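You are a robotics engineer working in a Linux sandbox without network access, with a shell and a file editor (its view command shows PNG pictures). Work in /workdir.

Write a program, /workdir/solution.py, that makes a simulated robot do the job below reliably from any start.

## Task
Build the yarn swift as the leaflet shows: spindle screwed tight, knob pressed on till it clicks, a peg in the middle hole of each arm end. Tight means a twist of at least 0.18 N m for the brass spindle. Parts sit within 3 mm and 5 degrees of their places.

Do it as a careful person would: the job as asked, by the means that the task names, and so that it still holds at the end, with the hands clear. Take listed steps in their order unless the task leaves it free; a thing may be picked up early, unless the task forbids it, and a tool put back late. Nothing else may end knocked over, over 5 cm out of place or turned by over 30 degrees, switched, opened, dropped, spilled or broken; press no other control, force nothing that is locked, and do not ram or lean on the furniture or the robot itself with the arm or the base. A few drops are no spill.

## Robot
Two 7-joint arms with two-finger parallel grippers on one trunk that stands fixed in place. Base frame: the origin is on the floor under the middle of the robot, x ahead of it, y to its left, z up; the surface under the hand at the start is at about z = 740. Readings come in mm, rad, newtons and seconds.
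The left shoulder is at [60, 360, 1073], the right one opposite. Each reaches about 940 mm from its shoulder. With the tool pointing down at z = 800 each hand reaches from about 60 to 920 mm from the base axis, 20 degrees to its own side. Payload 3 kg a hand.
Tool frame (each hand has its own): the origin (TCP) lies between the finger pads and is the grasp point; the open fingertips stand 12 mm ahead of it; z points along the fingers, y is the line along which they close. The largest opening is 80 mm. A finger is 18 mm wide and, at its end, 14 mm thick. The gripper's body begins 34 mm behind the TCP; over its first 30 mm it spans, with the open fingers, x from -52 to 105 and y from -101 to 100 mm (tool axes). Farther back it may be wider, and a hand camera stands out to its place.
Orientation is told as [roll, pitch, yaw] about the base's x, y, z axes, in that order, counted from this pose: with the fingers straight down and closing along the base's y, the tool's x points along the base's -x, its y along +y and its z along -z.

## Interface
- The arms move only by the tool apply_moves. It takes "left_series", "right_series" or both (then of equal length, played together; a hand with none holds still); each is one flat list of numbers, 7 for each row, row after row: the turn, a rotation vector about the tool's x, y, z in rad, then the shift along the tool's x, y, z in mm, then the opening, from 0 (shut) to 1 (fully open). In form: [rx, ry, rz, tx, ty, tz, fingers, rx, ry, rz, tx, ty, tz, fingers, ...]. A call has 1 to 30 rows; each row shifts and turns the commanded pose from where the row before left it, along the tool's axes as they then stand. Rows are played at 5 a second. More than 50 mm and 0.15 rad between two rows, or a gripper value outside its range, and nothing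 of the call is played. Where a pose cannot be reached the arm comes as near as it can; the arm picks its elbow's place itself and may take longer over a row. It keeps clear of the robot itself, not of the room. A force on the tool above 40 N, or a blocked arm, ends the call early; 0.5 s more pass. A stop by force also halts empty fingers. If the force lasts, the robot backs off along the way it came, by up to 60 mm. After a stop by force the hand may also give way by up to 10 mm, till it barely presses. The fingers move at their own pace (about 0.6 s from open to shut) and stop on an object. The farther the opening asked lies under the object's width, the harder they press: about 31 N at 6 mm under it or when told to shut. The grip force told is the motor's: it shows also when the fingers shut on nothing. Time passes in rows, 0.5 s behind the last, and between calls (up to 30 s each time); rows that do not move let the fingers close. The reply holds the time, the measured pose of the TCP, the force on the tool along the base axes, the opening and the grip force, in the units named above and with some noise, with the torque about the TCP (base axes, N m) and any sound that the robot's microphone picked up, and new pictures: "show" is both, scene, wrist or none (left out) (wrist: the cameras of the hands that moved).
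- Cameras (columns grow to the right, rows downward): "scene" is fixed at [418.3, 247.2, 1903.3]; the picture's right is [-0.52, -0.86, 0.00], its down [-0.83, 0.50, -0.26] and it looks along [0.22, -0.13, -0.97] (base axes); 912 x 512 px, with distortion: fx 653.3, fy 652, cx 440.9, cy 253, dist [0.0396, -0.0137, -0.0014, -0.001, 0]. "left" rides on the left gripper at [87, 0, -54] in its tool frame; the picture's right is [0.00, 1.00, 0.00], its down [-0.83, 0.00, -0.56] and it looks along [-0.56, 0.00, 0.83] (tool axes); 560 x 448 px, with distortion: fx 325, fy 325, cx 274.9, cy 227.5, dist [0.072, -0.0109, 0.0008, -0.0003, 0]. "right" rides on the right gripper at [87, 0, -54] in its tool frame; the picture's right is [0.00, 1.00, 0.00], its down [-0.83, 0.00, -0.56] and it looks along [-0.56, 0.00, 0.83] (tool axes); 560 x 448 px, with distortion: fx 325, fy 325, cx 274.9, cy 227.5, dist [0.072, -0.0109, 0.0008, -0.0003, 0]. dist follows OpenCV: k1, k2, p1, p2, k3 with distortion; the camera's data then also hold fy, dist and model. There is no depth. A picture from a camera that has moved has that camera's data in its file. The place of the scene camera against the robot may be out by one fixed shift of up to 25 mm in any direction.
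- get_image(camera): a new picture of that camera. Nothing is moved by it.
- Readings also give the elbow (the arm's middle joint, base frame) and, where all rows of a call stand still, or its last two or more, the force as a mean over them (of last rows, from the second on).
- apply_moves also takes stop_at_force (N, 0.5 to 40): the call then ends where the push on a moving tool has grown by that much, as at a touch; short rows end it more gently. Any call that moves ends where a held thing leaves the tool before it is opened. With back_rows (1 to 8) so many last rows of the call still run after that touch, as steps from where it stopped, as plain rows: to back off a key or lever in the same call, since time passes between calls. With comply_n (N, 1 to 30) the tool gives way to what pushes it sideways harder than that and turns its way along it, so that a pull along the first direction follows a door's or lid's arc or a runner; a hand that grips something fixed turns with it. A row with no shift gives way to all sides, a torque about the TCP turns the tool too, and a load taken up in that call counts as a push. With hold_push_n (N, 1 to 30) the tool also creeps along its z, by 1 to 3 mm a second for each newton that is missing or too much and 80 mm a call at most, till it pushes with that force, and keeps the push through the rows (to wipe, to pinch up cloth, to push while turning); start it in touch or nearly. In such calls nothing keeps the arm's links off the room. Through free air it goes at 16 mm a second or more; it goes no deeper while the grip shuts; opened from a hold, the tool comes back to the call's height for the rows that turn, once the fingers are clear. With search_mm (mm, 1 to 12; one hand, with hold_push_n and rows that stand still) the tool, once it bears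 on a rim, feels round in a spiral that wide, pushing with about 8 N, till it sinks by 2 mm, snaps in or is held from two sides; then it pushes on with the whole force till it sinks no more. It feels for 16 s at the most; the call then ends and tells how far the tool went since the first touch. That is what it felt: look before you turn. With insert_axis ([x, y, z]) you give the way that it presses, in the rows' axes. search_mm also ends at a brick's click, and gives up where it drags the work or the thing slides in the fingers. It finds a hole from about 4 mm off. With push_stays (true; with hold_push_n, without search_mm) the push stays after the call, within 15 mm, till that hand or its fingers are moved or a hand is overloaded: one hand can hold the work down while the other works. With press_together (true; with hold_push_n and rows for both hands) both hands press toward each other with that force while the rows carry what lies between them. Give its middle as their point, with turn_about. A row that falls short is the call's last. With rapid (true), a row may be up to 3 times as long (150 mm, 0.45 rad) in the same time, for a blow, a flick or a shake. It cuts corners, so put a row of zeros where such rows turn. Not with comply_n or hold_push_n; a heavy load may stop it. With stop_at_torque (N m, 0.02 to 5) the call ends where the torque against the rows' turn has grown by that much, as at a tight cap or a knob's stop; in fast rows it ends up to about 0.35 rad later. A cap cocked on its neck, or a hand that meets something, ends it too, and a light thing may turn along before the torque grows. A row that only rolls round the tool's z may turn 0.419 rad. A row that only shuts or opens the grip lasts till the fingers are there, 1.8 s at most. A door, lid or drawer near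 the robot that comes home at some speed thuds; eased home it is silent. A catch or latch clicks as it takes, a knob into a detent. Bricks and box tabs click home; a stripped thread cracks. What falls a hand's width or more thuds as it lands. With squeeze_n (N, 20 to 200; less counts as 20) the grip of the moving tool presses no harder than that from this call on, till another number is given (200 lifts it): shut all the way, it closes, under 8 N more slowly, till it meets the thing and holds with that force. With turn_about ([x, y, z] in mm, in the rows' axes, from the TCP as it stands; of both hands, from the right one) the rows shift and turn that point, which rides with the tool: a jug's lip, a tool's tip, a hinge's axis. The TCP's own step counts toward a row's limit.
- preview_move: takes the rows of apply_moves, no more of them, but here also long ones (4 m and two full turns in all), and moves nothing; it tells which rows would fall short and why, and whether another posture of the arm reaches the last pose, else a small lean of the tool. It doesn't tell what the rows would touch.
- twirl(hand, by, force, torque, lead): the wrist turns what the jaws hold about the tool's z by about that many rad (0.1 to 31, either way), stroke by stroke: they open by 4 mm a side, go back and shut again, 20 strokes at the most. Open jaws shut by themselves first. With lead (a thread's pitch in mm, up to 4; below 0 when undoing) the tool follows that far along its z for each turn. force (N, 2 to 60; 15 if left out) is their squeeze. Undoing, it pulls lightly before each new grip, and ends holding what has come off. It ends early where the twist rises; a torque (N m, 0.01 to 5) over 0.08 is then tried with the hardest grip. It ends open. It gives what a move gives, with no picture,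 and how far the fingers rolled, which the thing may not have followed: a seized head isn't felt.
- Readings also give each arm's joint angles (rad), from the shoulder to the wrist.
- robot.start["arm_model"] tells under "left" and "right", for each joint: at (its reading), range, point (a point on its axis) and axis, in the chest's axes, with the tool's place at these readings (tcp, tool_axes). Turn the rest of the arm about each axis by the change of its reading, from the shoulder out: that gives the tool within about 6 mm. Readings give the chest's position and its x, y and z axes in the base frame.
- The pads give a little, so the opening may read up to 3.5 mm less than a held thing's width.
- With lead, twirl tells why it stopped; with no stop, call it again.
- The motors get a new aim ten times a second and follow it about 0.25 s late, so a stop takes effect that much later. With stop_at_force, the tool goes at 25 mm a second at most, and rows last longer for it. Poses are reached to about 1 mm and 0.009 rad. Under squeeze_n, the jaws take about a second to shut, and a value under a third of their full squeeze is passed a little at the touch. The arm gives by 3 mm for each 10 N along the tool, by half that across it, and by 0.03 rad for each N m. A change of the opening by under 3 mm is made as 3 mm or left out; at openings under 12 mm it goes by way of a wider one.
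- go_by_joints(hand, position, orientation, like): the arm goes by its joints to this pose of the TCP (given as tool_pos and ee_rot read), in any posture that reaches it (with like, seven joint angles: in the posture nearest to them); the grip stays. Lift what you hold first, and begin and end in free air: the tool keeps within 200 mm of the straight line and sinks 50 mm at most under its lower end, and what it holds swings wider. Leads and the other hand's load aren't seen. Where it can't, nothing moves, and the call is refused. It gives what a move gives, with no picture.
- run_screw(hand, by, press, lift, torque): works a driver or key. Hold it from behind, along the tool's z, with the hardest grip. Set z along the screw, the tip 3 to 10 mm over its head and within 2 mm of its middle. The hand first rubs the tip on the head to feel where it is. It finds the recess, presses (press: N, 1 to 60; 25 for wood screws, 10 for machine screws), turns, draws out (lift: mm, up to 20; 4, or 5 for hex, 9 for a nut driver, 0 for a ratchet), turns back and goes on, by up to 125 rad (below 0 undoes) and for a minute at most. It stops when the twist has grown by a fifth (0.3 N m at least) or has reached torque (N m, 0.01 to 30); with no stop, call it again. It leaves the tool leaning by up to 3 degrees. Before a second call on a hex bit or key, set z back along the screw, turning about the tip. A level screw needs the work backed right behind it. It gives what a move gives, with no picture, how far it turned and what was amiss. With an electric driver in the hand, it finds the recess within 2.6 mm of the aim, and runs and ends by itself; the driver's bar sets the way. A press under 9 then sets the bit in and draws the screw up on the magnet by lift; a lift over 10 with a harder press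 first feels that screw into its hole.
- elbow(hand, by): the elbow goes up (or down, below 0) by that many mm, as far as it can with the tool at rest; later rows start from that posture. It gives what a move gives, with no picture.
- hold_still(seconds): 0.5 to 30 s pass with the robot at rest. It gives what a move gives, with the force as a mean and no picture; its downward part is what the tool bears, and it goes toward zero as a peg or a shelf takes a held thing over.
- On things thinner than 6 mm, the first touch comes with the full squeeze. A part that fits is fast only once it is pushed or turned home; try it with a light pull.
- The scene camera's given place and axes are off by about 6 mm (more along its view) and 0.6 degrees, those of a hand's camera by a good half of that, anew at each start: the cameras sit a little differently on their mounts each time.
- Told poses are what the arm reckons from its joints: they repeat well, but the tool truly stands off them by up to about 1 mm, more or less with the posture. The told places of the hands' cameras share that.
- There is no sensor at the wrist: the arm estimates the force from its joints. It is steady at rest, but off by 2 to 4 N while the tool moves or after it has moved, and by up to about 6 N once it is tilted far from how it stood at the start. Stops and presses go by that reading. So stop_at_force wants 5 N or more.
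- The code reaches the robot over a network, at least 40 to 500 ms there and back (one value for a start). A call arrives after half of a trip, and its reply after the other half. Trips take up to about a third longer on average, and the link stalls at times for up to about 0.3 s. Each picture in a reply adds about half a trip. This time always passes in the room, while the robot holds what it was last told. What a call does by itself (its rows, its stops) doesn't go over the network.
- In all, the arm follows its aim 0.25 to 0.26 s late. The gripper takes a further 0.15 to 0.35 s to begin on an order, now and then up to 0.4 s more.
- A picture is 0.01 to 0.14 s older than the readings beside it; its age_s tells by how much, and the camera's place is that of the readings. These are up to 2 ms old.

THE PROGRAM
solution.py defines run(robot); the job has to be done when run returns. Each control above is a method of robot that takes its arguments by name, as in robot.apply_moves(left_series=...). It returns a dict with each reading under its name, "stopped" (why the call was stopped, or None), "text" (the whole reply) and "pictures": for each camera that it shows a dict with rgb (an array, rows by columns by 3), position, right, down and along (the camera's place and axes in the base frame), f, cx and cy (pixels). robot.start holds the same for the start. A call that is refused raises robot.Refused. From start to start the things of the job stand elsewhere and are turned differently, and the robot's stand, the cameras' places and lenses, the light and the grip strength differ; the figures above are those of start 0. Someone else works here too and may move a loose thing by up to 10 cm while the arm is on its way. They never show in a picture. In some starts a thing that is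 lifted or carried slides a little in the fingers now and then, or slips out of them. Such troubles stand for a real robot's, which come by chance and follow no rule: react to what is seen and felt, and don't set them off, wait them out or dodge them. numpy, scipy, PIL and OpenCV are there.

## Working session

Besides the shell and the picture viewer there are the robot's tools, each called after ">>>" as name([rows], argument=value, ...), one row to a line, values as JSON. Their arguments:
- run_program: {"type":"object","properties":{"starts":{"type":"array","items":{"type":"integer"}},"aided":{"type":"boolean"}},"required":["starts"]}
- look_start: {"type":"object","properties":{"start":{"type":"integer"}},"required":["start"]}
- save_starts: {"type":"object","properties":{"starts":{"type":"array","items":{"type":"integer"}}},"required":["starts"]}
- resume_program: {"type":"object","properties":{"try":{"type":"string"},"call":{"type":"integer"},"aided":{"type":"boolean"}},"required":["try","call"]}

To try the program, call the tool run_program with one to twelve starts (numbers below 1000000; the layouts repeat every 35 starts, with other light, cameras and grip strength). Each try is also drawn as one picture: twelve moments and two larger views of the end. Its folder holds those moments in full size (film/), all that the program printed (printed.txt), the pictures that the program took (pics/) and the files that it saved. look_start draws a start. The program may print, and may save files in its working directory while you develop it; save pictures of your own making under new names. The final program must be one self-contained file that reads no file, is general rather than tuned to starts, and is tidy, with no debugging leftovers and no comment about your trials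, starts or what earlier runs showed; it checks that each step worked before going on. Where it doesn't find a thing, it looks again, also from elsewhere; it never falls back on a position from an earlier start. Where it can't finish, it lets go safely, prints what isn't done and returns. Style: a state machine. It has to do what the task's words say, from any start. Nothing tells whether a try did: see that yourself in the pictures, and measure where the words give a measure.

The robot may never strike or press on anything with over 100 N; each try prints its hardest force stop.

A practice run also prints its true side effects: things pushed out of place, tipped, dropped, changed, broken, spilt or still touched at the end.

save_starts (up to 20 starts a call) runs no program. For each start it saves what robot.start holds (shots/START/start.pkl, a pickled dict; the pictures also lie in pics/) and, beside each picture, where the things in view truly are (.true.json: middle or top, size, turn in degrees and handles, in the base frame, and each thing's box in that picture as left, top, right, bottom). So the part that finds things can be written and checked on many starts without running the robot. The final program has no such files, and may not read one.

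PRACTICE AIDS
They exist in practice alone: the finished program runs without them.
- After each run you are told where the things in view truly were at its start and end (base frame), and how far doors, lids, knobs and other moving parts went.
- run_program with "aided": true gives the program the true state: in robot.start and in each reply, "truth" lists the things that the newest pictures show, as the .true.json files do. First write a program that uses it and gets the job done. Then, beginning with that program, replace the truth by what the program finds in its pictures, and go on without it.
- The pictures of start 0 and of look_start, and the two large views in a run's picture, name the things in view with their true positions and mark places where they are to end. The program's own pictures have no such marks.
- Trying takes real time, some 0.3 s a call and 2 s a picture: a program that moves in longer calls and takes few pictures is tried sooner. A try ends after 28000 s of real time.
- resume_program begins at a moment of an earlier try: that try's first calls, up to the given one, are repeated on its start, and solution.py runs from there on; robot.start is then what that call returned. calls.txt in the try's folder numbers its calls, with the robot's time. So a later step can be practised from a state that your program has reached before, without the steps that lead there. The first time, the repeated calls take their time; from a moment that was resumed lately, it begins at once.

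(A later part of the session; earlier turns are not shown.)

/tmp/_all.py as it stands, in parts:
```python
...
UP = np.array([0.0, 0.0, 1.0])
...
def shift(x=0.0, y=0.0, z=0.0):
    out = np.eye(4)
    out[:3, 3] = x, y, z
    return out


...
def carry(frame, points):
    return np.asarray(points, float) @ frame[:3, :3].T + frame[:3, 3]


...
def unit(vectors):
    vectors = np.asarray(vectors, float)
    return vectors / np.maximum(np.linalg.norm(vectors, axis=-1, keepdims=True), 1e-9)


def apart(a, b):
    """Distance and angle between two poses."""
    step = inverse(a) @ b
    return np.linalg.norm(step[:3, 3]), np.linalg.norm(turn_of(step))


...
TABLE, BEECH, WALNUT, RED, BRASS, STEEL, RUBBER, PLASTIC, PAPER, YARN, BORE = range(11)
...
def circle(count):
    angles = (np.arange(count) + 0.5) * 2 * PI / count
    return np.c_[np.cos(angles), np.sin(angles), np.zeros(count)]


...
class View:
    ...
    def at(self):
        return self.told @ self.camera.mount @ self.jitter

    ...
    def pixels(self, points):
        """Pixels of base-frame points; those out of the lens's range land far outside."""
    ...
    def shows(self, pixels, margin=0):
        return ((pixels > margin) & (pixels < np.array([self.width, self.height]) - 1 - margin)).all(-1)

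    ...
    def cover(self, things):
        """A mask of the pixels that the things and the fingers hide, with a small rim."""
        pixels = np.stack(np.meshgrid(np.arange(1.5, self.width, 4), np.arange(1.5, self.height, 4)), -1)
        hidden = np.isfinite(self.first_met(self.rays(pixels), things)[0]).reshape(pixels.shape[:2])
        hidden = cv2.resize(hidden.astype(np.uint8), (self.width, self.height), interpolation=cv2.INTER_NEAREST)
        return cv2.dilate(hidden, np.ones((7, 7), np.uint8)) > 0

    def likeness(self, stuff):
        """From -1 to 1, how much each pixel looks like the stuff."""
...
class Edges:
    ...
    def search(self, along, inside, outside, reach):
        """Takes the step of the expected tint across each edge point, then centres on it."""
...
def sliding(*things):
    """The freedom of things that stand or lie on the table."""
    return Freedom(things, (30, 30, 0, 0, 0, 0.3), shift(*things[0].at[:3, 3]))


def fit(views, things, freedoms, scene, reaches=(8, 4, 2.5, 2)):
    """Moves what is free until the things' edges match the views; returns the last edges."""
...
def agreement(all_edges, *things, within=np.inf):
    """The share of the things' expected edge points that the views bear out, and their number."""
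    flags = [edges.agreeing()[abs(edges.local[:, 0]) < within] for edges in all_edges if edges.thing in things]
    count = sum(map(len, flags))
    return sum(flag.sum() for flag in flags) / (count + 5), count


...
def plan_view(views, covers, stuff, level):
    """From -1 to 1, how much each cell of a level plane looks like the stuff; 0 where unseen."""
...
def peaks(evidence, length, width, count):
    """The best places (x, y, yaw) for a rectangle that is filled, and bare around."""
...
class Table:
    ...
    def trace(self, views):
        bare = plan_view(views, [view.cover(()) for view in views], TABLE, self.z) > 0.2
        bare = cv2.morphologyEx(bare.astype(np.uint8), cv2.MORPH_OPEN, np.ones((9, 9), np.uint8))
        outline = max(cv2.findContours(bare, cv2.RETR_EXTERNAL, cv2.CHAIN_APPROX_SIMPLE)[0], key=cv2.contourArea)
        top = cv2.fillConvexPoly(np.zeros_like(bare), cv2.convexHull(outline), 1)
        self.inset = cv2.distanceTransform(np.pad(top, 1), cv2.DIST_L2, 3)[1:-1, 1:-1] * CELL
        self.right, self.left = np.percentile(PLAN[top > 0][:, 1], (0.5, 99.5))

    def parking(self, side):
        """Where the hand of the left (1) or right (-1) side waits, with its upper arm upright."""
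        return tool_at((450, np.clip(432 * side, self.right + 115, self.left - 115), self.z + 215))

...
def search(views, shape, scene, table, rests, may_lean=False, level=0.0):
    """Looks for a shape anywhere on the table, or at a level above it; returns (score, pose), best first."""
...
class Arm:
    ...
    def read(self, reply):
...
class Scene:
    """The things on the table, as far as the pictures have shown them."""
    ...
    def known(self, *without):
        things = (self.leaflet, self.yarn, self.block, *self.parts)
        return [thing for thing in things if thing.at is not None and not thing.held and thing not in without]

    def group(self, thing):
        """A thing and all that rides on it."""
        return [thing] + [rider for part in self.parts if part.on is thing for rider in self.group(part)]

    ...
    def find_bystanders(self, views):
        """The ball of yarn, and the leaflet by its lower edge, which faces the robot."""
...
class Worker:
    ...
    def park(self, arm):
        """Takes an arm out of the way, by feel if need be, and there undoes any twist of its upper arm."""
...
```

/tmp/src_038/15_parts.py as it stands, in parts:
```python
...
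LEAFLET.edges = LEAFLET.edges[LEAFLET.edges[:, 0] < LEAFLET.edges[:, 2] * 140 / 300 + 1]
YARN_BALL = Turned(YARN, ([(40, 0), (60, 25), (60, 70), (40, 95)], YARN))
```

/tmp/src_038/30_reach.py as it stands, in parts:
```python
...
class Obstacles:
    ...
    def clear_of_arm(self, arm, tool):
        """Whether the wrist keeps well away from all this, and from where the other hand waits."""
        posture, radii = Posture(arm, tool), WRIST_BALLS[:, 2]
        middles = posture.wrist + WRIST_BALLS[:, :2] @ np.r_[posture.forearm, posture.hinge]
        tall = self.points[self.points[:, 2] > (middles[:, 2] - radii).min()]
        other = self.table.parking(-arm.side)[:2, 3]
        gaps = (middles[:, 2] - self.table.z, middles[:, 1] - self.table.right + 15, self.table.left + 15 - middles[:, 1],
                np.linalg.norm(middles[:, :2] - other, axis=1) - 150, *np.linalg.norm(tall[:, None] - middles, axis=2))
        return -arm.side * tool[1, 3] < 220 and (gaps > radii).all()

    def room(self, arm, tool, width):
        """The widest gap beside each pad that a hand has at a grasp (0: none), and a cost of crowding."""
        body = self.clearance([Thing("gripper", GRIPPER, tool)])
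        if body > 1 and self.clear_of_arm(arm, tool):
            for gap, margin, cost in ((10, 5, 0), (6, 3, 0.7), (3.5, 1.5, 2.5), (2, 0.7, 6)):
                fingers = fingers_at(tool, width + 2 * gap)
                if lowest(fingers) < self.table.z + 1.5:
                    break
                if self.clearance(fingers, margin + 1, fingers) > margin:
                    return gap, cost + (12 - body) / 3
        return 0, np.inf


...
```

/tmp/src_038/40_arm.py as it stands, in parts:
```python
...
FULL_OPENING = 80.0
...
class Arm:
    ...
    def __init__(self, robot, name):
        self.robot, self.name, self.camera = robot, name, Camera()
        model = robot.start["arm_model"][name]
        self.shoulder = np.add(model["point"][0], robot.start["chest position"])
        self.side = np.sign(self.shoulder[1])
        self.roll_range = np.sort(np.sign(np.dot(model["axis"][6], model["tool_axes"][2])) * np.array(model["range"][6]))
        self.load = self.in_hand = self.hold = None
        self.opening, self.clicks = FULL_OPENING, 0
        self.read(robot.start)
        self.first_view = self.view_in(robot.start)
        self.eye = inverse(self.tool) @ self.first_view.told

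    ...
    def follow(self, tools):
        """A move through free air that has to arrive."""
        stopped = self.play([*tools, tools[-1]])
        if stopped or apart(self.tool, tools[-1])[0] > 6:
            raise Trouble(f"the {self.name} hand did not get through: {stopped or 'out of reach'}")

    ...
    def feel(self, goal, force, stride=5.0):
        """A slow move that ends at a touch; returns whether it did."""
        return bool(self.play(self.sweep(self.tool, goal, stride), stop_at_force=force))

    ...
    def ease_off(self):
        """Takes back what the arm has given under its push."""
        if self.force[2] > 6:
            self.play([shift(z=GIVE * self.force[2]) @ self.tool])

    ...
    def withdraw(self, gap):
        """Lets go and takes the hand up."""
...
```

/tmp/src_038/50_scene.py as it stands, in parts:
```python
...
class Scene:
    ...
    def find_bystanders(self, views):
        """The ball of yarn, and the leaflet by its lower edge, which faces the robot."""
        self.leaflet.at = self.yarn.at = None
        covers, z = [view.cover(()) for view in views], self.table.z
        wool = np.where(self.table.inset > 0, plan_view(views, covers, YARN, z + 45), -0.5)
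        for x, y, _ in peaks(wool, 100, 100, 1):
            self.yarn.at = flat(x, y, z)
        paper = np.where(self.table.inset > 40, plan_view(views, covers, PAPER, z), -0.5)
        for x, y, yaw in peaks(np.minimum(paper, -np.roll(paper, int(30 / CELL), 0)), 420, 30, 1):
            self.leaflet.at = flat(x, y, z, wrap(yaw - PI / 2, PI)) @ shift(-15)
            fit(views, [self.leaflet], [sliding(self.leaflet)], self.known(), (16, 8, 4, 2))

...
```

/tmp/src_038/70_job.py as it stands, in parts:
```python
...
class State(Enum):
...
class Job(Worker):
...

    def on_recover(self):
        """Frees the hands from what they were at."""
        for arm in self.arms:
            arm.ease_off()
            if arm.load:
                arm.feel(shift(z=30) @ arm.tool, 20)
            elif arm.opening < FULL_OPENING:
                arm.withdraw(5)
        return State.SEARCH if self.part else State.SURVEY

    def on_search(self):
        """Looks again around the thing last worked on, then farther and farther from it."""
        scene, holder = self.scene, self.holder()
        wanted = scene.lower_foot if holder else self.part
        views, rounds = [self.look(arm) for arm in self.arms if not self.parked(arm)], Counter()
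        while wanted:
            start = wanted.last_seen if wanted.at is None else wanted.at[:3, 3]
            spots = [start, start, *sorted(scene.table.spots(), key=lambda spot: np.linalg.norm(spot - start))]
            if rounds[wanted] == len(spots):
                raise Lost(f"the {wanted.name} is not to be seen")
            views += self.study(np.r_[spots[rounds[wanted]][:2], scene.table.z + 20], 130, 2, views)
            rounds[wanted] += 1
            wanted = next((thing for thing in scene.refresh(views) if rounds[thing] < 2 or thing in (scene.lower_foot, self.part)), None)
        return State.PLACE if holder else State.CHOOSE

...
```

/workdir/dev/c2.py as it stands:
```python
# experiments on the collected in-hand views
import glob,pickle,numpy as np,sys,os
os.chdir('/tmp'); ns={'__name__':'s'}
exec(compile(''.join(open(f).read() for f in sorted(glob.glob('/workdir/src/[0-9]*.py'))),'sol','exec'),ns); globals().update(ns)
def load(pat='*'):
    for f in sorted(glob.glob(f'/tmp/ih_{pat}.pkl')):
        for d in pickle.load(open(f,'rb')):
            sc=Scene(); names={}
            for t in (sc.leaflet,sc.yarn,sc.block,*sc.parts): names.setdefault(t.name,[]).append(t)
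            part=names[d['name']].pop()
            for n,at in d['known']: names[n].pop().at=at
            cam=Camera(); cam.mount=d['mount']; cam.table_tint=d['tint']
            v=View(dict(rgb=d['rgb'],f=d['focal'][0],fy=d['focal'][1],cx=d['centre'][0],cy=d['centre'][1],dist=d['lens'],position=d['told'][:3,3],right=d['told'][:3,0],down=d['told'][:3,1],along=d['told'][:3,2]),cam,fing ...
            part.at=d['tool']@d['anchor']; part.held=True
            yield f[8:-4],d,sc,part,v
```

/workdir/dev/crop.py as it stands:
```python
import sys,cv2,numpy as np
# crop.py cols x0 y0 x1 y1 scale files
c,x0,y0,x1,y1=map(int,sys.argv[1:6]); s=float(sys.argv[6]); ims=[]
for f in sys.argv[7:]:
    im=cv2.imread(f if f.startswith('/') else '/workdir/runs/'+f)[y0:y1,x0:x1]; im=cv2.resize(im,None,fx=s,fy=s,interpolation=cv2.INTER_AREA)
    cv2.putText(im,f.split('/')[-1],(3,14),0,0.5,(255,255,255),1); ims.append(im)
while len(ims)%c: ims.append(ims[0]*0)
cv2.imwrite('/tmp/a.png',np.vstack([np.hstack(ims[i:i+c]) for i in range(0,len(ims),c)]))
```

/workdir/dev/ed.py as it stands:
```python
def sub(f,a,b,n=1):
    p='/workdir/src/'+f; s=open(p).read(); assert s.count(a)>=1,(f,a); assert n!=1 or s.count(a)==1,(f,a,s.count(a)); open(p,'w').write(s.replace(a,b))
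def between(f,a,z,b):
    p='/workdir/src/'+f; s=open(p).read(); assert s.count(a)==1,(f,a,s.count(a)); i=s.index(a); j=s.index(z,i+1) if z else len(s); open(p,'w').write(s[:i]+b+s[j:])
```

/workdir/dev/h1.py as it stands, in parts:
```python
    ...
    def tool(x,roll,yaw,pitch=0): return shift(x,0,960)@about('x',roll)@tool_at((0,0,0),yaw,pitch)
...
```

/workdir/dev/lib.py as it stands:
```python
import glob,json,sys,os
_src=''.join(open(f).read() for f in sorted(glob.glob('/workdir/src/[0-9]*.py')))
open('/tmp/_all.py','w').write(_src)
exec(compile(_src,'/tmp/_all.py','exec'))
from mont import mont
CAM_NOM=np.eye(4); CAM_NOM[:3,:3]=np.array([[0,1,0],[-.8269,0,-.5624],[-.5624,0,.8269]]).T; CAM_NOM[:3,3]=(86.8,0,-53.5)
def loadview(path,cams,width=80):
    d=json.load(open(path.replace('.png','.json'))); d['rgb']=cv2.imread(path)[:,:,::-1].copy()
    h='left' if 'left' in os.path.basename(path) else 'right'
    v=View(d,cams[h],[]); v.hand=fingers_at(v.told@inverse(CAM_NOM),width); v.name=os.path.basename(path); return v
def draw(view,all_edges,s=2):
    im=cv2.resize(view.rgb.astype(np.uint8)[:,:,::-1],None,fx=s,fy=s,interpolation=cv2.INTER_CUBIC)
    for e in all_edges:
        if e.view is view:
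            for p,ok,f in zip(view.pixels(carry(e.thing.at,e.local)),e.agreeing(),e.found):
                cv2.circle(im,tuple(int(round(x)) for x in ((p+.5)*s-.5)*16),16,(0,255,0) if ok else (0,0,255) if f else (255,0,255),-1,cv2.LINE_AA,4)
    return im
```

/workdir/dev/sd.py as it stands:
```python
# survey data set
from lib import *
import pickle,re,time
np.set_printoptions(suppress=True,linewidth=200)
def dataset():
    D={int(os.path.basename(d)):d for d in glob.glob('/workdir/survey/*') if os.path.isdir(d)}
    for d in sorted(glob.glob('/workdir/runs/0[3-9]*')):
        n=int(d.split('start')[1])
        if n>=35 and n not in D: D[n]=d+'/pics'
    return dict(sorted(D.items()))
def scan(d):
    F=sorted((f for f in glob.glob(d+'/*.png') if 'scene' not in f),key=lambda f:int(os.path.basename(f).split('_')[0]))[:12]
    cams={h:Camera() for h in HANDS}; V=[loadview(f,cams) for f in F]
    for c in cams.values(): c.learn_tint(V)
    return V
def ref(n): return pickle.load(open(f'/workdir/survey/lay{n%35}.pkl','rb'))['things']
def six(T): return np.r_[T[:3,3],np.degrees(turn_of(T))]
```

View /tmp/a.png

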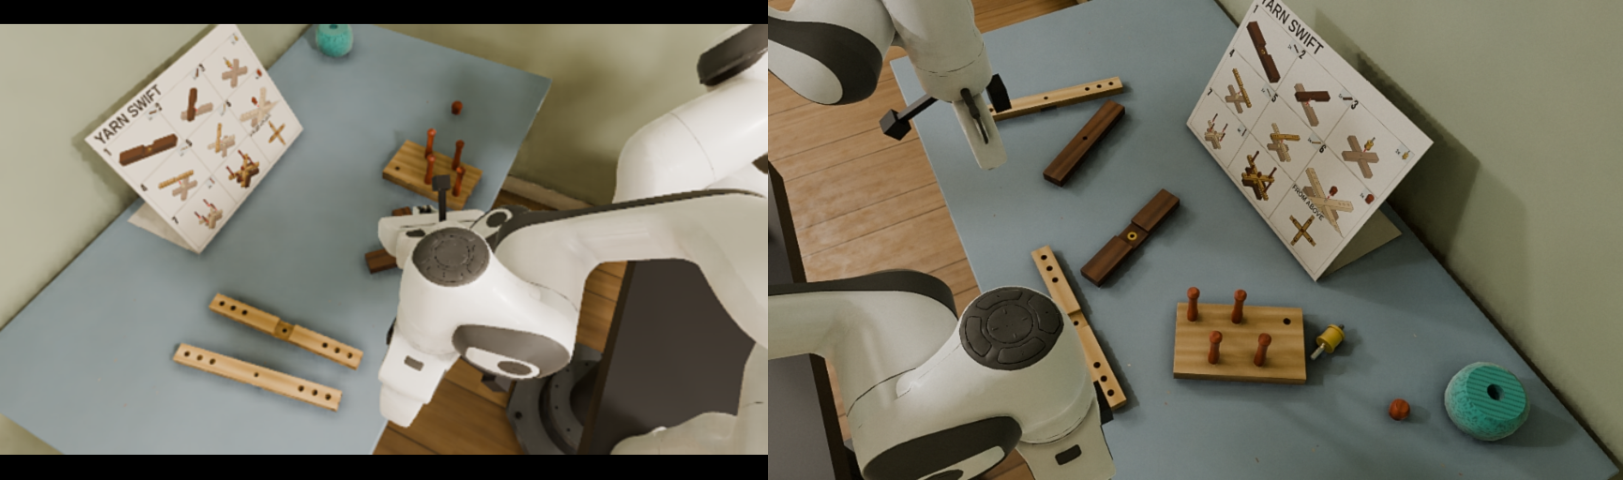

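```bash
cd /workdir/runs; python - <<'EOF'
import re,glob
for d in sorted(glob.glob('03[278]_*')):
    L=open(d+'/log.txt').read().split('\n'); out=[]
    for i,l in enumerate(L):
        if 'LOWER spindle' in l:
            j=max(k for k in range(i) if L[k].startswith('== on_place'))
            pl=L[j+1]
            if '>' not in pl: continue
            lo=[x for x in L[j-2:i] if 'load spindle' in x]; ys=[float(re.search(r'\[(.*?)\]',x).group(1).split()[1]) for x in lo]
            tr=[x for x in L[j:i] if 'track upper' in x][-1]
            pics=[int(x.split()[0][1:]) for x in L[j-4:i] if ' pic ' in x]
            print(d[2:3]+d[9:],re.sub(r' g\d+ c\d+|\(|\)|w8 ','',pl.split('spindle ')[1]),[x.split()[2] for x in lo],'y%.1f'%sum(ys),tr.split()[4],'v'+tr.split()[8],'|',re.sub(' +',' ',l.split(' in ')[1]),pics[0])
EOF
```

```text
2105 r3,49|l15 > r3,49|l75 ['0.77', '0.71', '0.8'] y-0.7 0.89/75 v0.18 | 1 [0.4 0.6 1. ] 92
2111 l3,49|l15 > l3,49|l75 ['0.68', '0.56', '0.64'] y0.4 0.80/91 v0.1 | 3 [ 1.5 1.1 -1.4] 103
2122 r3,49|l15 > r3,49|l75 ['0.78', '0.8', '0.82'] y-0.1 0.93/77 v0.16 | 1 [ 0.3 0.3 -0.9] 115
2123 r3,49|l15 > r3,49|l75 ['0.71', '0.36', '0.63'] y-0.4 0.66/105 v0.1 | 1 [ 0.1 0.1 -0.1] 91
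2126 r3,49|l15 > r3,49|l75 ['0.79', '0.73', '0.64'] y-0.3 0.90/76 v0.13 | 1 [ 0. -0.6 -1.8] 93
2130 r3,49|l15 > r3,49|l75 ['0.69', '0.49', '0.54'] y-0.5 0.75/76 v0.15 | 1 [-0.9 -0.8 -0.4] 75
2132 r3,49|l15 > r3,49|l75 ['0.73', '0.55', '0.74'] y-0.8 0.94/75 v0.17 | 1 [-0.2 -0. -1.4] 93
2135 r3,49|l15 > r3,49|l75 ['0.64', '0.7', '0.69'] y-0.3 0.72/78 v0.14 | 1 [-0.3 0.5 1.5] 99
2136 r3,49|l15 > r3,49|l75 ['0.61', '0.42', '0.5'] y0.0 0.94/73 v0.16 | 1 [ 0.4 0.2 -0.5] 90
2138 l3,49|l15 > l3,49|l75 ['0.64', '0.55', '0.58'] y0.7 0.63/49 v0.11 | 1 [ 0.3 -0.6 0.7] 93
2139 r3,49|l15 > r3,49|l75 ['0.42', '0.56', '0.63'] y0.8 0.94/73 v0.16 | 1 [-1.7 0.2 1. ] 91
7141 r3,49|l15 > r3,49|l75 ['0.64', '0.73', '0.76'] y0.1 0.74/83 v0.14 | 1 [ 0. -0.3 -1.5] 92
7142 r3,49|l15 > r3,49|l75 ['0.49', '0.63', '0.47'] y0.6 0.93/76 v0.16 | 1 [ 0.3 -0. -0.6] 96
7146 l3,49|l15 > l3,49|l75 ['0.42', '0.61', '0.65'] y-0.1 0.78/82 v0.11 | 1 [ 0.3 -0.3 -0.9] 92
7151 r3,49|l15 > r3,49|l75 ['0.56', '0.66', '0.6'] y-0.0 0.64/79 v0.16 | 1 [-0.2 -0.2 0.2] 94
7156 r3,49|l15 > r3,49|l75 ['0.63', '0.65', '0.68'] y-0.0 0.91/48 v0.11 | 1 [-1. 0.3 -1.1] 76
7159 r3,49|l15 > r3,49|l75 ['0.41', '0.73', '0.7'] y-1.1 0.94/81 v0.12 | 1 [ 0.2 -0.3 -0.2] 105
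7160 l3,49|l15 > l3,49|l75 ['0.77', '0.55', '0.52'] y0.8 0.64/109 v0.09 | 1 [ 0.2 -0.7 14.5] 92
7160 l3,49|l15 > l3,49|l75 ['0.82', '0.6', '0.59'] y1.3 0.79/110 v0.09 | 1 [-0.1 -0.1 -0.2] 123
7163 l3,49|l15 > l3,49|l75 ['0.76', '0.65', '0.55'] y0.1 0.90/81 v0.12 | 1 [-0.3 -0.2 -1.3] 94
7166 r3,49|l15 > r3,49|l75 ['0.76', '0.52', '0.58'] y0.4 0.63/76 v0.18 | 1 [-0.2 0.2 11.1] 92
7166 r3,49|l15 > r3,49|l75 ['0.78', '0.71', '0.63'] y0.6 0.64/75 v0.18 | 1 [0.6 0.2 0.6] 124
7169 r-0,51|l1 > r-0,51|l0 ['0.8', '0.77', '0.67'] y0.9 0.94/140 v0.09 | 1 [ 0.4 -0.2 -0.5] 112
8143 r3,49|l15 > r3,49|l75 ['0.83', '0.58', '0.58'] y-0.6 0.96/113 v0.12 | 1 [-0.3 -0. 3.4] 79
8144 r3,49|l15 > r3,49|l75 ['0.8', '0.49', '0.7'] y-0.2 0.93/79 v0.15 | 1 [-0.3 -0.9 -0.4] 83
8145 r1,51|l15 > r1,51|l15 ['0.86', '0.83', '0.82'] y-0.0 0.95/126 v0.09 | 1 [0.3 0.2 0. ] 76
8147 r3,49|l15 > r3,49|l75 ['0.71', '0.45', '0.58'] y-0.8 0.92/70 v0.16 | 13 [-1.3 -1.3 12.6] 74
8147 r3,49|l15 > r3,49|l75 ['0.71', '0.42', '0.55'] y-0.4 0.93/71 v0.16 | 13 [-1.4 -0.4 13.1] 119
8147 r3,49|l15 > r3,49|l75 ['0.76', '0.72', '0.75'] y-1.1 0.93/71 v0.15 | 1 [ 0.8 -0.6 -0.8] 161
8148 r3,49|l15 > r3,49|l75 ['0.75', '0.63', '0.73'] y-0.5 0.93/66 v0.17 | 1 [-0.8 0.1 -1.1] 91
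8149 r3,49|l15 > r3,49|l75 ['0.71', '0.78', '0.64'] y-0.8 0.92/73 v0.16 | 1 [-0.4 0.3 -0.4] 77
8150 r3,49|l15 > r3,49|l75 ['0.74', '0.76', '0.57'] y-0.1 0.65/78 v0.15 | 1 [-1. -0.1 -0.4] 77
8162 r3,49|l15 > r3,49|l75 ['0.75', '0.7', '0.71'] y0.1 0.72/78 v0.14 | 1 [-0.9 0.1 0.1] 93
8164 r3,49|l15 > r3,49|l75 ['0.61', '0.51', '0.5'] y-0.9 0.60/73 v0.17 | 13 [-1.3 -0.1 11.2] 77
8168 r3,49|l15 > r3,49|l75 ['0.81', '0.87', '0.68'] y0.4 0.65/72 v0.17 | 1 [ 0.5 -0.9 -0.5] 93
8170 r3,49|l15 > r3,49|l75 ['0.49', '0.56', '0.59'] y-0.4 0.70/82 v0.14 | 13 [-1.4 -0.8 11.6] 77
8170 r3,49|l15 > r3,49|l75 ['0.66', '0.75', '0.78'] y-0.3 0.69/78 v0.14 | 1 [ 0.5 -0.5 0.4] 121
8172 l3,49|l15 > l3,49|l75 ['0.53', '0.63', '0.56'] y1.9 0.94/76 v0.13 | 1 [-0.2 -0.3 -0.6] 110
```

```bash
cd /workdir/dev; for r in 147 170 164; do ls ../runs/038_start$r/ | grep "^l" | head -20| tr '\n' ' '; echo; done; python crop.py 4 420 0 700 380 1.3 038_start147/l074.jpg 038_start147/l080.jpg 038_start147/l161.jpg 038_start147/$(ls ../runs/038_start147 | grep "^l16" | sed -n 3p) 038_start170/l077.jpg 038_start170/$(ls ../runs/038_start170 | grep "^l08" | sed -n 2p) 038_start164/l077.jpg 038_start164/l083.jpg
```

```text
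l040.jpg l042.jpg l055.jpg l057.jpg l060.jpg l074.jpg l077.jpg l080.jpg l099.jpg l101.jpg l103.jpg l106.jpg l119.jpg l122.jpg l125.jpg l141.jpg l143.jpg l145.jpg l148.jpg l161.jpg 
l040.jpg l042.jpg l055.jpg l057.jpg l060.jpg l077.jpg l080.jpg l083.jpg l102.jpg l104.jpg l106.jpg l108.jpg l121.jpg l124.jpg l127.jpg l202.jpg l204.jpg l207.jpg l234.jpg l236.jpg 
l040.jpg l042.jpg l055.jpg l057.jpg l060.jpg l077.jpg l080.jpg l083.jpg l102.jpg l105.jpg l108.jpg l111.jpg l114.jpg l117.jpg l120.jpg l123.jpg l126.jpg l129.jpg l132.jpg l135.jpg 
```

View /tmp/a.png

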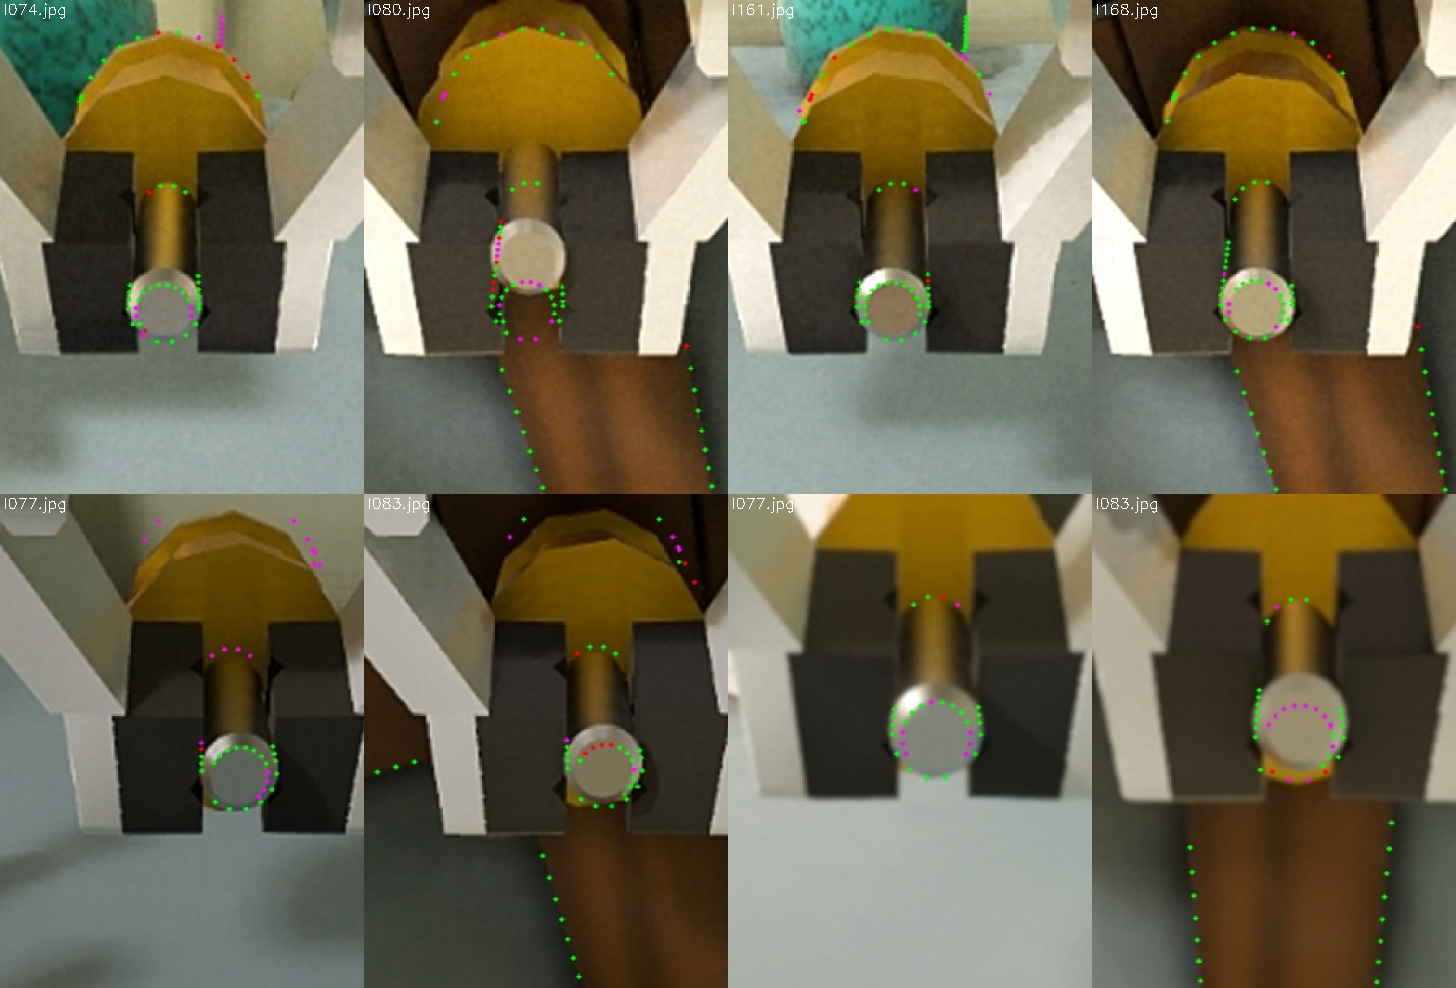

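```bash
cd /workdir/dev; cat > t11.py <<'EOF'
from sd import *
D=dataset(); I=[]
for n in (148,8,0,26,131,15,122,160):
    V=scan(D[n]); sc=Scene(); sc.table.trace(V); sc.find_bystanders(V); y=sc.yarn
    a=y.at[:2,3].copy(); E=fit(V,[y],[sliding(y)],sc.known(),(24,16,8,4)); print(n,a,y.at[:2,3].round(),agreement(E,y))
    v=max(V,key=lambda v:(v.likeness(YARN)>.5).sum()); c=v.pixels(carry(y.at,(0,0,45))).astype(int)
    im=np.pad(draw(v,E,1),((300,300),(300,300),(0,0))); I.append(im[c[1]+300-130:c[1]+300+130,c[0]+300-130:c[0]+300+130][::-1,::-1])
cv2.imwrite('/tmp/a.png',np.vstack([np.hstack(I[:4]),np.hstack(I[4:])]))
EOF
OMP_NUM_THREADS=1 python t11.py
```

```text
148 [ 954. -492.] [1015. -501.] (np.float64(0.2631578947368421), 90)
8 [ 999. -501.] [1004. -496.] (np.float64(0.0625), 107)
0 [ 999. -396.] [1003. -389.] (np.float64(0.037383177570093455), 209)
26 [ 996. -336.] [1009. -340.] (np.float64(0.11855670103092783), 189)
131 [ 990. -345.] [1006. -340.] (np.float64(0.18994413407821228), 174)
15 [1035. -489.] [1080. -509.] (np.float64(0.17857142857142858), 51)
122 [ 996. -501.] [ 970. -495.] (np.float64(0.015384615384615385), 125)
160 [ 987. -486.] [1011. -493.] (np.float64(0.2826086956521739), 87)
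```

View /tmp/a.png

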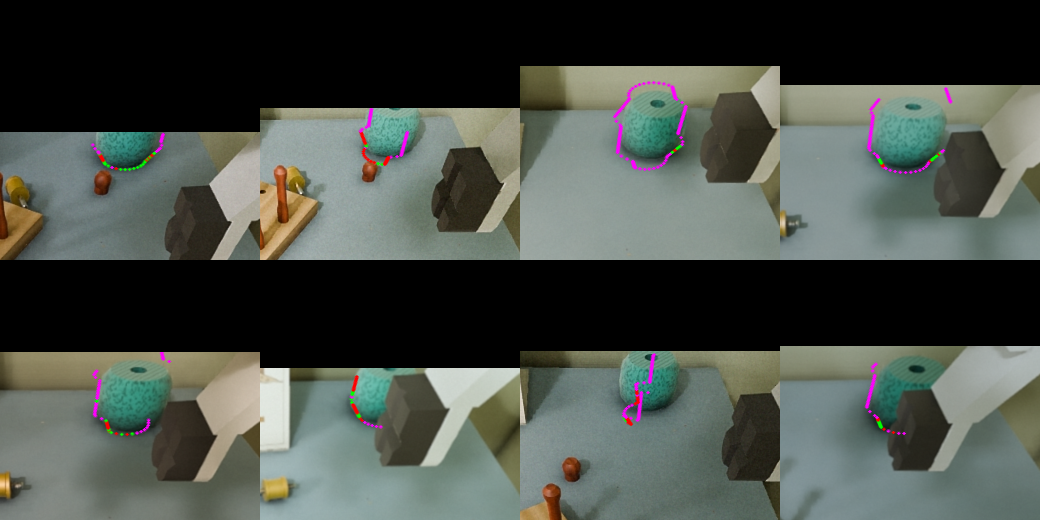

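```bash
cd /workdir/dev; cat > t12.py <<'EOF'
from sd import *
from scipy.optimize import minimize
D=dataset()
def sil(V,p):
    x,y,R,H,r=p; t=np.linspace(-1,1,9); rad=r+(R-r)*np.sqrt(1-t*t)
    P=np.vstack([q*circle(32)+(x,y,740+H*(u+1)/2) for q,u in zip(rad,t)]); s=0
    for v,l in V:
        px=v.pixels(P)
        if not v.shows(px).any() or abs(px).max()>2000: continue
        m=np.zeros(l.shape,np.uint8); cv2.fillConvexPoly(m,cv2.convexHull((px*16).astype(np.int32)),255,cv2.LINE_AA,4); s+=(m/255*l).sum()
    return -s
for n in (148,8,0,35,26,131,15,122,17,160,20,162,22,2,142,11,151,33,138):
    V=scan(D[n]); sc=Scene(); sc.table.trace(V); covers=[v.cover(()) for v in V]
    L=[(v,v.likeness(YARN)*~c) for v,c in zip(V,covers)]
    out=[]
    for levels,size in (((45,),100),((10,60),85),((10,35,60),85),((5,),70)):
        w=np.where(sc.table.inset>0,np.mean([plan_view(V,covers,YARN,740+l) for l in levels],0),-.5); p=peaks(w,size,size,1); out.append(np.array(p[0][:2]) if p else np.zeros(2))
    x0=out[1] if out[1].any() else out[0]
    if n in (0,35,26,131):
        r=minimize(lambda p:sil(L,p),(*x0,52,72,36),method='Nelder-Mead',options=dict(initial_simplex=np.r_[[(*x0,52,72,36)],np.array((*x0,52,72,36))+8*np.eye(5)],maxfev=200)); print('   ',r.x.round())
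    r=minimize(lambda p:sil(L,(*p,51,75,36)),x0,method='Nelder-Mead',options=dict(initial_simplex=np.r_[[x0],x0+20*np.eye(2)],maxfev=60))
    print(n,r.x.round(),*[(o-r.x).round() for o in out])
EOF
OMP_NUM_THREADS=1 python t12.py | tr -s ' '
```

```text
148 [1022. -501.] [-68. 9.] [16. -3.] [-26. 3.] [-5. 3.]
8 [1028. -505.] [-29. 4.] [-8. 1.] [-5. 1.] [-5. 1.]
 [1039. -406. 47. 44. 45.]
0 [1027. -404.] [-28. 8.] [-1. 2.] [-4. 5.] [-1. 5.]
 [1035. -402. 47. 56. 43.]
35 [1026. -401.] [-21. 5.] [-0. 2.] [-0. 2.] [-0. 5.]
 [1034. -348. 46. 36. 48.]
26 [1020. -343.] [-24. 7.] [-9. 7.] [-12. 7.] [-3. 4.]
 [1026. -354. 47. 48. 44.]
131 [1015. -354.] [-25. 9.] [-7. 9.] [-16. 12.] [-1. 6.]
15 [1049. -503.] [-14. 14.] [-1049. 503.] [52. 8.] [55. 5.]
122 [1022. -501.] [-26. -0.] [-11. 3.] [-11. 3.] [-5. 3.]
17 [1032. -507.] [-27. 3.] [ 3. -0.] [ 3. -0.] [-3. 3.]
160 [1015. -500.] [-28. 14.] [2. 8.] [ 2. 11.] [-1. 8.]
20 [1022. -499.] [-29. 1.] [-5. 1.] [-8. 1.] [-2. 1.]
162 [1089. -400.] [-21. 4.] [-9. 1.] [-12. 4.] [-6. 4.]
22 [1074. -400.] [-9. -2.] [-12. 4.] [-36. 7.] [-6. 4.]
2 [1126. -498.] [ 2. 12.] [-16. 9.] [-10. 9.] [-13. 3.]
142 [0. 0.] [0. 0.] [0. 0.] [0. 0.] [1146. -501.]
11 [1125. -396.] [-33. 12.] [-15. 9.] [-15. 9.] [-6. 6.]
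151 [1125. -400.] [-39. 10.] [-18. 7.] [-18. 7.] [-9. 4.]
33 [1129. -451.] [-7. 4.] [-10. 4.] [-10. 7.] [-4. 4.]
138 [1117. -453.] [-25. 6.] [-13. 3.] [-13. 3.] [-4. 6.]
```

```bash
cd /workdir/dev; python - <<'EOF'
from ed import *
sub('15_parts.py','[(40, 0), (60, 25), (60, 70), (40, 95)]','[(40, 0), (53, 20), (53, 60), (40, 82)]')
sub('50_scene.py','YARN, z + 45), -0.5)','YARN, z + 5), -0.5)')
sub('50_scene.py','peaks(wool, 100, 100, 1)','peaks(wool, 70, 70, 1)')
between('30_reach.py','        other = self.table.parking(-arm.side)','    def room(','''        gaps = (middles[:, 2] - self.table.z, middles[:, 1] - self.table.right + 15, self.table.left + 15 - middles[:, 1],
                *np.linalg.norm(tall[:, None] - middles, axis=2))
        own = np.r_[middles, carry(tool, np.outer((0, -120, -260), UP))][:, :2]
        other = self.table.parking(-arm.side)[:2, 3]
        return (gaps > radii).all() and -arm.side * tool[1, 3] < 220 and np.linalg.norm(own - other, axis=1).min() > 215

''')
sub('40_arm.py','''        self.opening, self.clicks = FULL_OPENING, 0
''','''        self.opening, self.clicks, self.blocked = FULL_OPENING, 0, False
''')
sub('40_arm.py','''        if stopped or apart(self.tool, tools[-1])[0] > 6:
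''','''        self.blocked = bool(stopped) or apart(self.tool, tools[-1])[0] > 6
        if self.blocked:
''')
between('70_job.py','    def on_recover(self):','    def on_search','''    def on_recover(self):
        """Frees the hands from what they were at; a blocked one feels its way to its own side."""
        for arm in self.arms:
            blocked, arm.blocked = arm.blocked, False
            arm.ease_off()
            if not arm.load and arm.opening < FULL_OPENING:
                arm.withdraw(5)
            elif arm.load or blocked:
                arm.feel(shift(z=30) @ arm.tool, 20)
            if blocked:
                goal = self.scene.table.parking(arm.side)
                arm.feel(shift(*100 * unit(goal[:3, 3] - arm.tool[:3, 3])) @ arm.tool, 12)
                self.park(arm)
        return State.SEARCH if self.part else State.SURVEY

''')
EOF
sed -n 1,80p p1.py; cat resume.py; cat resume.txt; cat r5.py | head -30
```

```text
from plot import *
class A:
    def __init__(s,n,y,r): s.name=n; s.shoulder=np.array([60,y,1073.]); s.roll_range=np.array(r); s.side=np.sign(y)
arms=[A('L',360,(-2.077,3.648)),A('R',-360,(-3.648,2.077))]
def desc(h):
    g=h.grasp.tool; return '%s(%.0f,%.0f|w%.0f l%.0f g%.0f c%.0f s%.0f)'%(h.arm.name,g[0,3],g[2,3],h.grasp.width,np.degrees(math.acos(-h.tool[2,2]-1e-9)),h.gap,h.cost,Posture(h.arm,h.tool).stretch[0])
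def sim(n):
    t0=time.time()
    T,table=layout(n,False); d={t.name:t for t in T}; table.z=740.
    for t in T:
        if t.name!='peg' and t.name!='spindle': t.at[2,3]=740
    if 'yarn' in d and d['yarn'].at[0,3]<900: T.remove(d['yarn'])
    sp=d['spindle']
    if tilt_of(sp.at)>1: sp.at[2,3]=755.7
    if n==0: sp.at=flat(844,-78,740,np.radians(-95))@SPINDLE.rests[0].at
    if n in(23,): sp.at=sp.at@END_FOR_END@about('z',0)
    site=choose_site(arms,d['lower foot'],[t for t in T if t is not d['lower foot']],table,None)
    ghosts=[Thing('g',LOWER_ARM,site),Thing('g',LOWER_ARM,site@about('z',PI/2))]
    im=plot(T,table,0.26,(380,1050,-720,680),ghosts)
    goals=[(d['lower foot'],site),(d['upper foot'],site@about('z',PI/2)),(sp,site@shift(z=25)),(d['lower arm'],site@shift(z=52)),(d['upper arm'],site@flat(0,0,52,PI/2)),(d['knob'],site@shift(z=70))]
    goals+=[(p,site@about('z',k*PI/2)@shift(110,0,70)) for k,p in enumerate([t for t in T if t.name=='peg'])]
    log=[]
    for t,g in goals:
        if apart(t.at,g)[0]<1: continue
        for leg in range(4):
            O=[o for o in T if o is not t]
            p=plan_carry(arms,t,g,Obstacles(O,table),Obstacles(O+ghosts,table))
            if p is None: log.append('**FAIL %s %d**'%(t.name,len(holds(list(itertools.product(arms,t.shape.far_grasps)),t.shape,t.at,Obstacles(O,table),np.arange(-4,5)/10)))); break
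            if p[2] is not g or max(p[0].cost,p[1].cost)>8: log.append(t.name[0]+t.name[6:7]+':'+desc(p[0])+('>' if p[2] is g else '~'))
            t.at=p[2]
            if p[2] is g: break
        t.at=g
    print(n,'%.0fs'%(time.time()-t0),*log,flush=True)
    cv2.putText(im,str(n),(3,18),0,0.6,(255,255,255),2); cv2.imwrite(f'/tmp/site{n:02d}.png',im)
if __name__=='__main__':
    for n in sys.argv[1:]: sim(int(n))

# ======== dev: replays a recorded try with its own code, takes over its scene, and goes on live
def run(robot):
    global SPY,CAP
    import sys; sys.path.insert(0,'/workdir/dev'); import replay as R
    name,upto,cap,first=open('/workdir/dev/resume.txt').read().split(); CAP=int(cap); d='/workdir/runs/'+name
    cache=f'/tmp/resume_{name}_{upto}.pkl'
    if not os.path.exists(cache):
        here=os.getcwd(); os.makedirs('/tmp/rs',exist_ok=True); os.chdir('/tmp/rs')
        ns={'__name__':'old'}; exec(compile(open(d+'/solution.py').read(),'old','exec'),ns); ns['overlay']=ns['print']=lambda *a:None
        rp=R.Replay(d,int(upto))
        try: ns['run'](rp)
        except R.End: pass
        os.chdir(here); J=ns['JOB']; sc=J.scene; T=[sc.leaflet,sc.yarn,sc.block,*sc.parts]
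        last=[r for r in rp.R[:int(upto)+1] if 'left_tool_pos' in r][-1]
        pickle.dump(dict(start=rp.start,last=last,things=[(t.at,T.index(t.on) if t.on else None,t.last_seen) for t in T],table=vars(sc.table),cams=[(vars(a.camera),a.opening) for a in J.arms],
                         job=dict(site=J.site,tight=J.tight,clicked=J.clicked),part=T.index(J.part)),open(cache,'wb'))
    D=pickle.load(open(cache,'rb')); SPY=Spy(robot); SPY.start=D['start']; J=Job(SPY); sc=J.scene; T=[sc.leaflet,sc.yarn,sc.block,*sc.parts]
    for t,(at,on,seen) in zip(T,D['things']): t.at,t.on,t.last_seen=at,None if on is None else T[on],seen
    vars(sc.table).update(D['table']); vars(J).update(D['job']); J.part=T[D['part']]
    for a,(cam,op) in zip(J.arms,D['cams']): vars(a.camera).update(cam); a.opening=op; a.read(D['last'])
    if not J.tight: J.free_turn=FREE_TURN
    J.on_survey=lambda: State[first]
    try: J.run()
    except Cap: pass
032_start111 116 110 CHOOSE
from replay import *
ns=replay('032_start131',27); J=ns['JOB']; globals().update({k:v for k,v in ns.items() if k!='__name__'})
sc=J.scene; print(sc.table.left,sc.table.right,[(t.name,t.at[:3,3].round()) for t in (sc.leaflet,sc.yarn,sc.block) if t.at is not None])
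arm=J.arms[1]; goal=sc.table.parking(-1); print(arm.tool[:3,3],goal[:3,3]); O=J.obstacles()
for h in (955,1058):
    s,e=(shift(z=max(h - tool[2, 3], 0)) @ tool for tool in (arm.tool, goal)); ac=[s,*arm.sweep(s,e,25)]
    print(h,Posture(arm,ac).passable(),Posture(arm,ac).bend.round(2),[round(O.clearance(arm.hand_at(t),19)) for t in ac],[O.clear_of_arm(arm,t) for t in ac])
```

```bash
cd /workdir/dev; export OMP_NUM_THREADS=1; (timeout 560 python p1.py $(seq 0 2 34) > /tmp/o1.txt 2>&1 &); timeout 560 python p1.py $(seq 1 2 33) > /tmp/o2.txt 2>&1; sleep 8; cat /tmp/o1.txt /tmp/o2.txt | sort -n | cut -c1-200
```

```text
0 5s se:R(0,16|w32 l15 g6 c6 s706)~ la:L(30,14|w32 l0 g10 c0 s615)~ ua:L(30,14|w32 l0 g10 c0 s691)~
1 3s se:R(0,16|w32 l0 g10 c3 s666)~
2 2s se:R(0,16|w32 l30 g14 c9 s712)~
3 4s k:R(4,25|w28 l40 g10 c9 s711)~
4 3s
5 2s
6 5s se:R(0,16|w32 l45 g14 c6 s700)~ k:R(3,26|w28 l25 g10 c8 s706)~
7 2s
8 3s se:R(4,17|w31 l15 g6 c6 s710)~
9 3s
10 3s se:R(-3,49|w8 l15 g10 c2 s677)~
11 3s se:R(7,-14|w8 l20 g14 c13 s717)~
12 3s se:L(0,16|w32 l45 g10 c4 s702)~
13 3s se:R(-6,52|w8 l0 g10 c3 s682)~
14 3s se:R(0,16|w28 l0 g10 c0 s685)~
15 3s
16 3s se:R(0,16|w32 l0 g10 c4 s658)~ k:R(2,20|w28 l45 g10 c15 s710)>
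17 3s se:R(0,16|w28 l0 g10 c0 s588)~
18 3s
19 3s se:R(0,16|w32 l30 g10 c2 s648)~
20 3s se:R(-4,15|w31 l15 g10 c7 s713)~
21 3s se:R(6,14|w31 l20 g17 c13 s699)~
22 3s se:R(0,16|w28 l0 g10 c1 s698)~
23 2s se:R(0,16|w32 l0 g6 c7 s707)~
24 3s
25 2s
26 4s se:R(0,16|w32 l15 g10 c2 s665)~
27 3s se:R(0,16|w32 l0 g6 c8 s715)~
28 3s se:R(-7,57|w8 l20 g10 c10 s715)~
29 2s **FAIL lower foot 0**
30 2s
31 3s se:R(-3,49|w8 l15 g10 c2 s659)~
32 3s se:R(6,14|w31 l15 g13 c11 s699)~
33 2s se:R(0,16|w32 l0 g6 c4 s703)~
```

```bash
cd /workdir/dev; cat c1.py; cat c4.py; ls /tmp/ih_* | wc -l; ./ctx 037_start169 "on_drag" 1 2 22 150
```

```text
# collects the in-hand views of a recorded try
import sys,replay as R,pickle,numpy as np,os,glob
run=sys.argv[1]; D=[]
d='/workdir/runs/'+run; w='/tmp/rp_'+run; os.makedirs(w,exist_ok=True); os.chdir(w)
src=''.join(open(f).read() for f in sorted(glob.glob('/tmp/src_031/[0-9]*.py')))+open('/workdir/dev/harness.py').read()+(open('/workdir/dev/drop.py').read() if run.startswith('031') else '')
ns={'__name__':'sol'}; exec(compile(src,'sol','exec'),ns); ns['overlay']=lambda *a:None
tl=ns['Scene'].track_load; last={}
def f(s,arm,view):
    if last.get('g') is not arm.hold: last.update(g=arm.hold,a=arm.in_hand.copy())
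    D.append(dict(n=ns['SPY'].n,name=arm.load.name,tool=arm.tool.copy(),anchor=last['a'],width=arm.width,rgb=view.rgb.astype('uint8'),told=view.told,focal=view.focal,centre=view.centre,lens=view.lens,mount=view.camera.mount,tint=view.camera.table_tint,known=[(t.name,t.at.copy()) for t in s.known()],gw=arm.hold.grasp.width))
    return tl(s,arm,view)
ns['Scene'].track_load=f
try: ns['run'](R.Replay(d,int(sys.argv[2])))
except R.End: pass
finally: pickle.dump(D,open('/tmp/ih_'+run+'.pkl','wb')); print(run,len(D))
from c2 import *
class A:
    def take(s,*a): pass
for run,d,sc,part,v in load():
    arm=A(); arm.load=part; arm.tool=d['tool']; arm.hold=None; before=part.at.copy()
    s=sc.track_load(arm,v); tip=(0,0,part.shape.corners[:,2].min()); dt=carry(part.at,tip)-carry(before,tip)
    if np.linalg.norm(dt)>1.5 or s<0.5: print(run,d['n'],d['name'],round(s,2),dt.round(1))
8
== on_pick lower foot
 plan None
== on_drag lower foot
#35 mv8 r t103 [ 859.5 -125.3 836.9] F [-1.9 -0.2 1.5] w 80.0 q [ 0.33 1.1 -0.07]
 track lower foot True 0.97/145 sup 0.96 vague 0.09 d [ 0.53 -0.01 0. ] [0. 0. 0.03]
#37 mv1 r t105 [ 859.6 -125.2 837.2] F [-1.8 -0.1 1.4] w 0.0 q [ 0.33 1.1 -0.07]
#38 mv15 r {sf6} t109 [ 860.4 -124.4 775.3] F [-1.5 0.5 2.1] w 0.0 q [ 0.32 1.24 -0.06] stopped in row 15: FORCE
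#39 mv11 r {hp7} t112 [ 799. -107.9 774.3] F [ 1.3 -1.2 6.6] w 0.0 q [ 0.39 1.02 -0.07]
#40 mv1 r t113 [ 797.5 -107.6 773.9] F [-0.6 -1.4 4.9] w 0.0 q [ 0.39 1.02 -0.07]
#41 mv1 r t114 [ 797.6 -107.6 773.9] F [-0.6 -1.3 5. ] w 0.0 q [ 0.39 1.02 -0.07]
#42 mv7 r {sf15} t116 [ 796.8 -107.5 802.6] F [-0.8 0.5 0.6] w 0.0 q [ 0.39 0.95 -0.07]
#43 mv3 r t117 [ 797.5 -107.4 842.9] F [-0.8 -0.8 0.2] w 80.0 q [ 0.39 0.88 -0.07]
== on_search lower foot
#45 mv21 r t123 [ 808. -148.7 957.8] F [-1.6 1.6 0.2] w 80.0 q [ 0.39 0.83 -0.02]
#47 mv15 r t127 [ 754.5 -207.3 944.4] F [-1.5 1.3 0.8] w 80.0 q [ 0.26 0.63 -0.06]
 track block True 0.93/174 sup 0.91 vague 0.11 d [-0.24 -0.52 0. ] [0. 0. 0.06]
 track spindle True 0.79/187 sup 0.77 vague 0.12 d [-0.06 0.02 -0. ] [ 0.13 -0.05 -0.01]
 track peg True 0.87/154 sup 0.8 vague 0.08 d [-0.01 -0.01 0.08] [-0. 0.02 -0.01]
 track peg True 0.79/122 sup 0.76 vague 0.12 d [ 0.05 -0.01 -0.03] [-0.01 -0.04 -0.01]
 track lower foot True 0.92/531 sup 0.9 vague 0.06 d [10.2 0.01 0. ] [ 0. 0. -0.62]
 track knob True 0.93/90 sup 0.92 vague 0.19 d [-0.17 -0.23 0. ] [0. 0. 0.01]
== on_choose lower foot
== on_pick lower foot
 plan lower foot r(52,16|w40 l12 g10 c8) ~ r(52,16|w40 l12 g10 c3)
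#49 mv13 r t133 [ 821.2 -117.2 824.7] F [ 0.1 -1.6 0.8] w 80.0 q [0.15 1.19 0.24]
```

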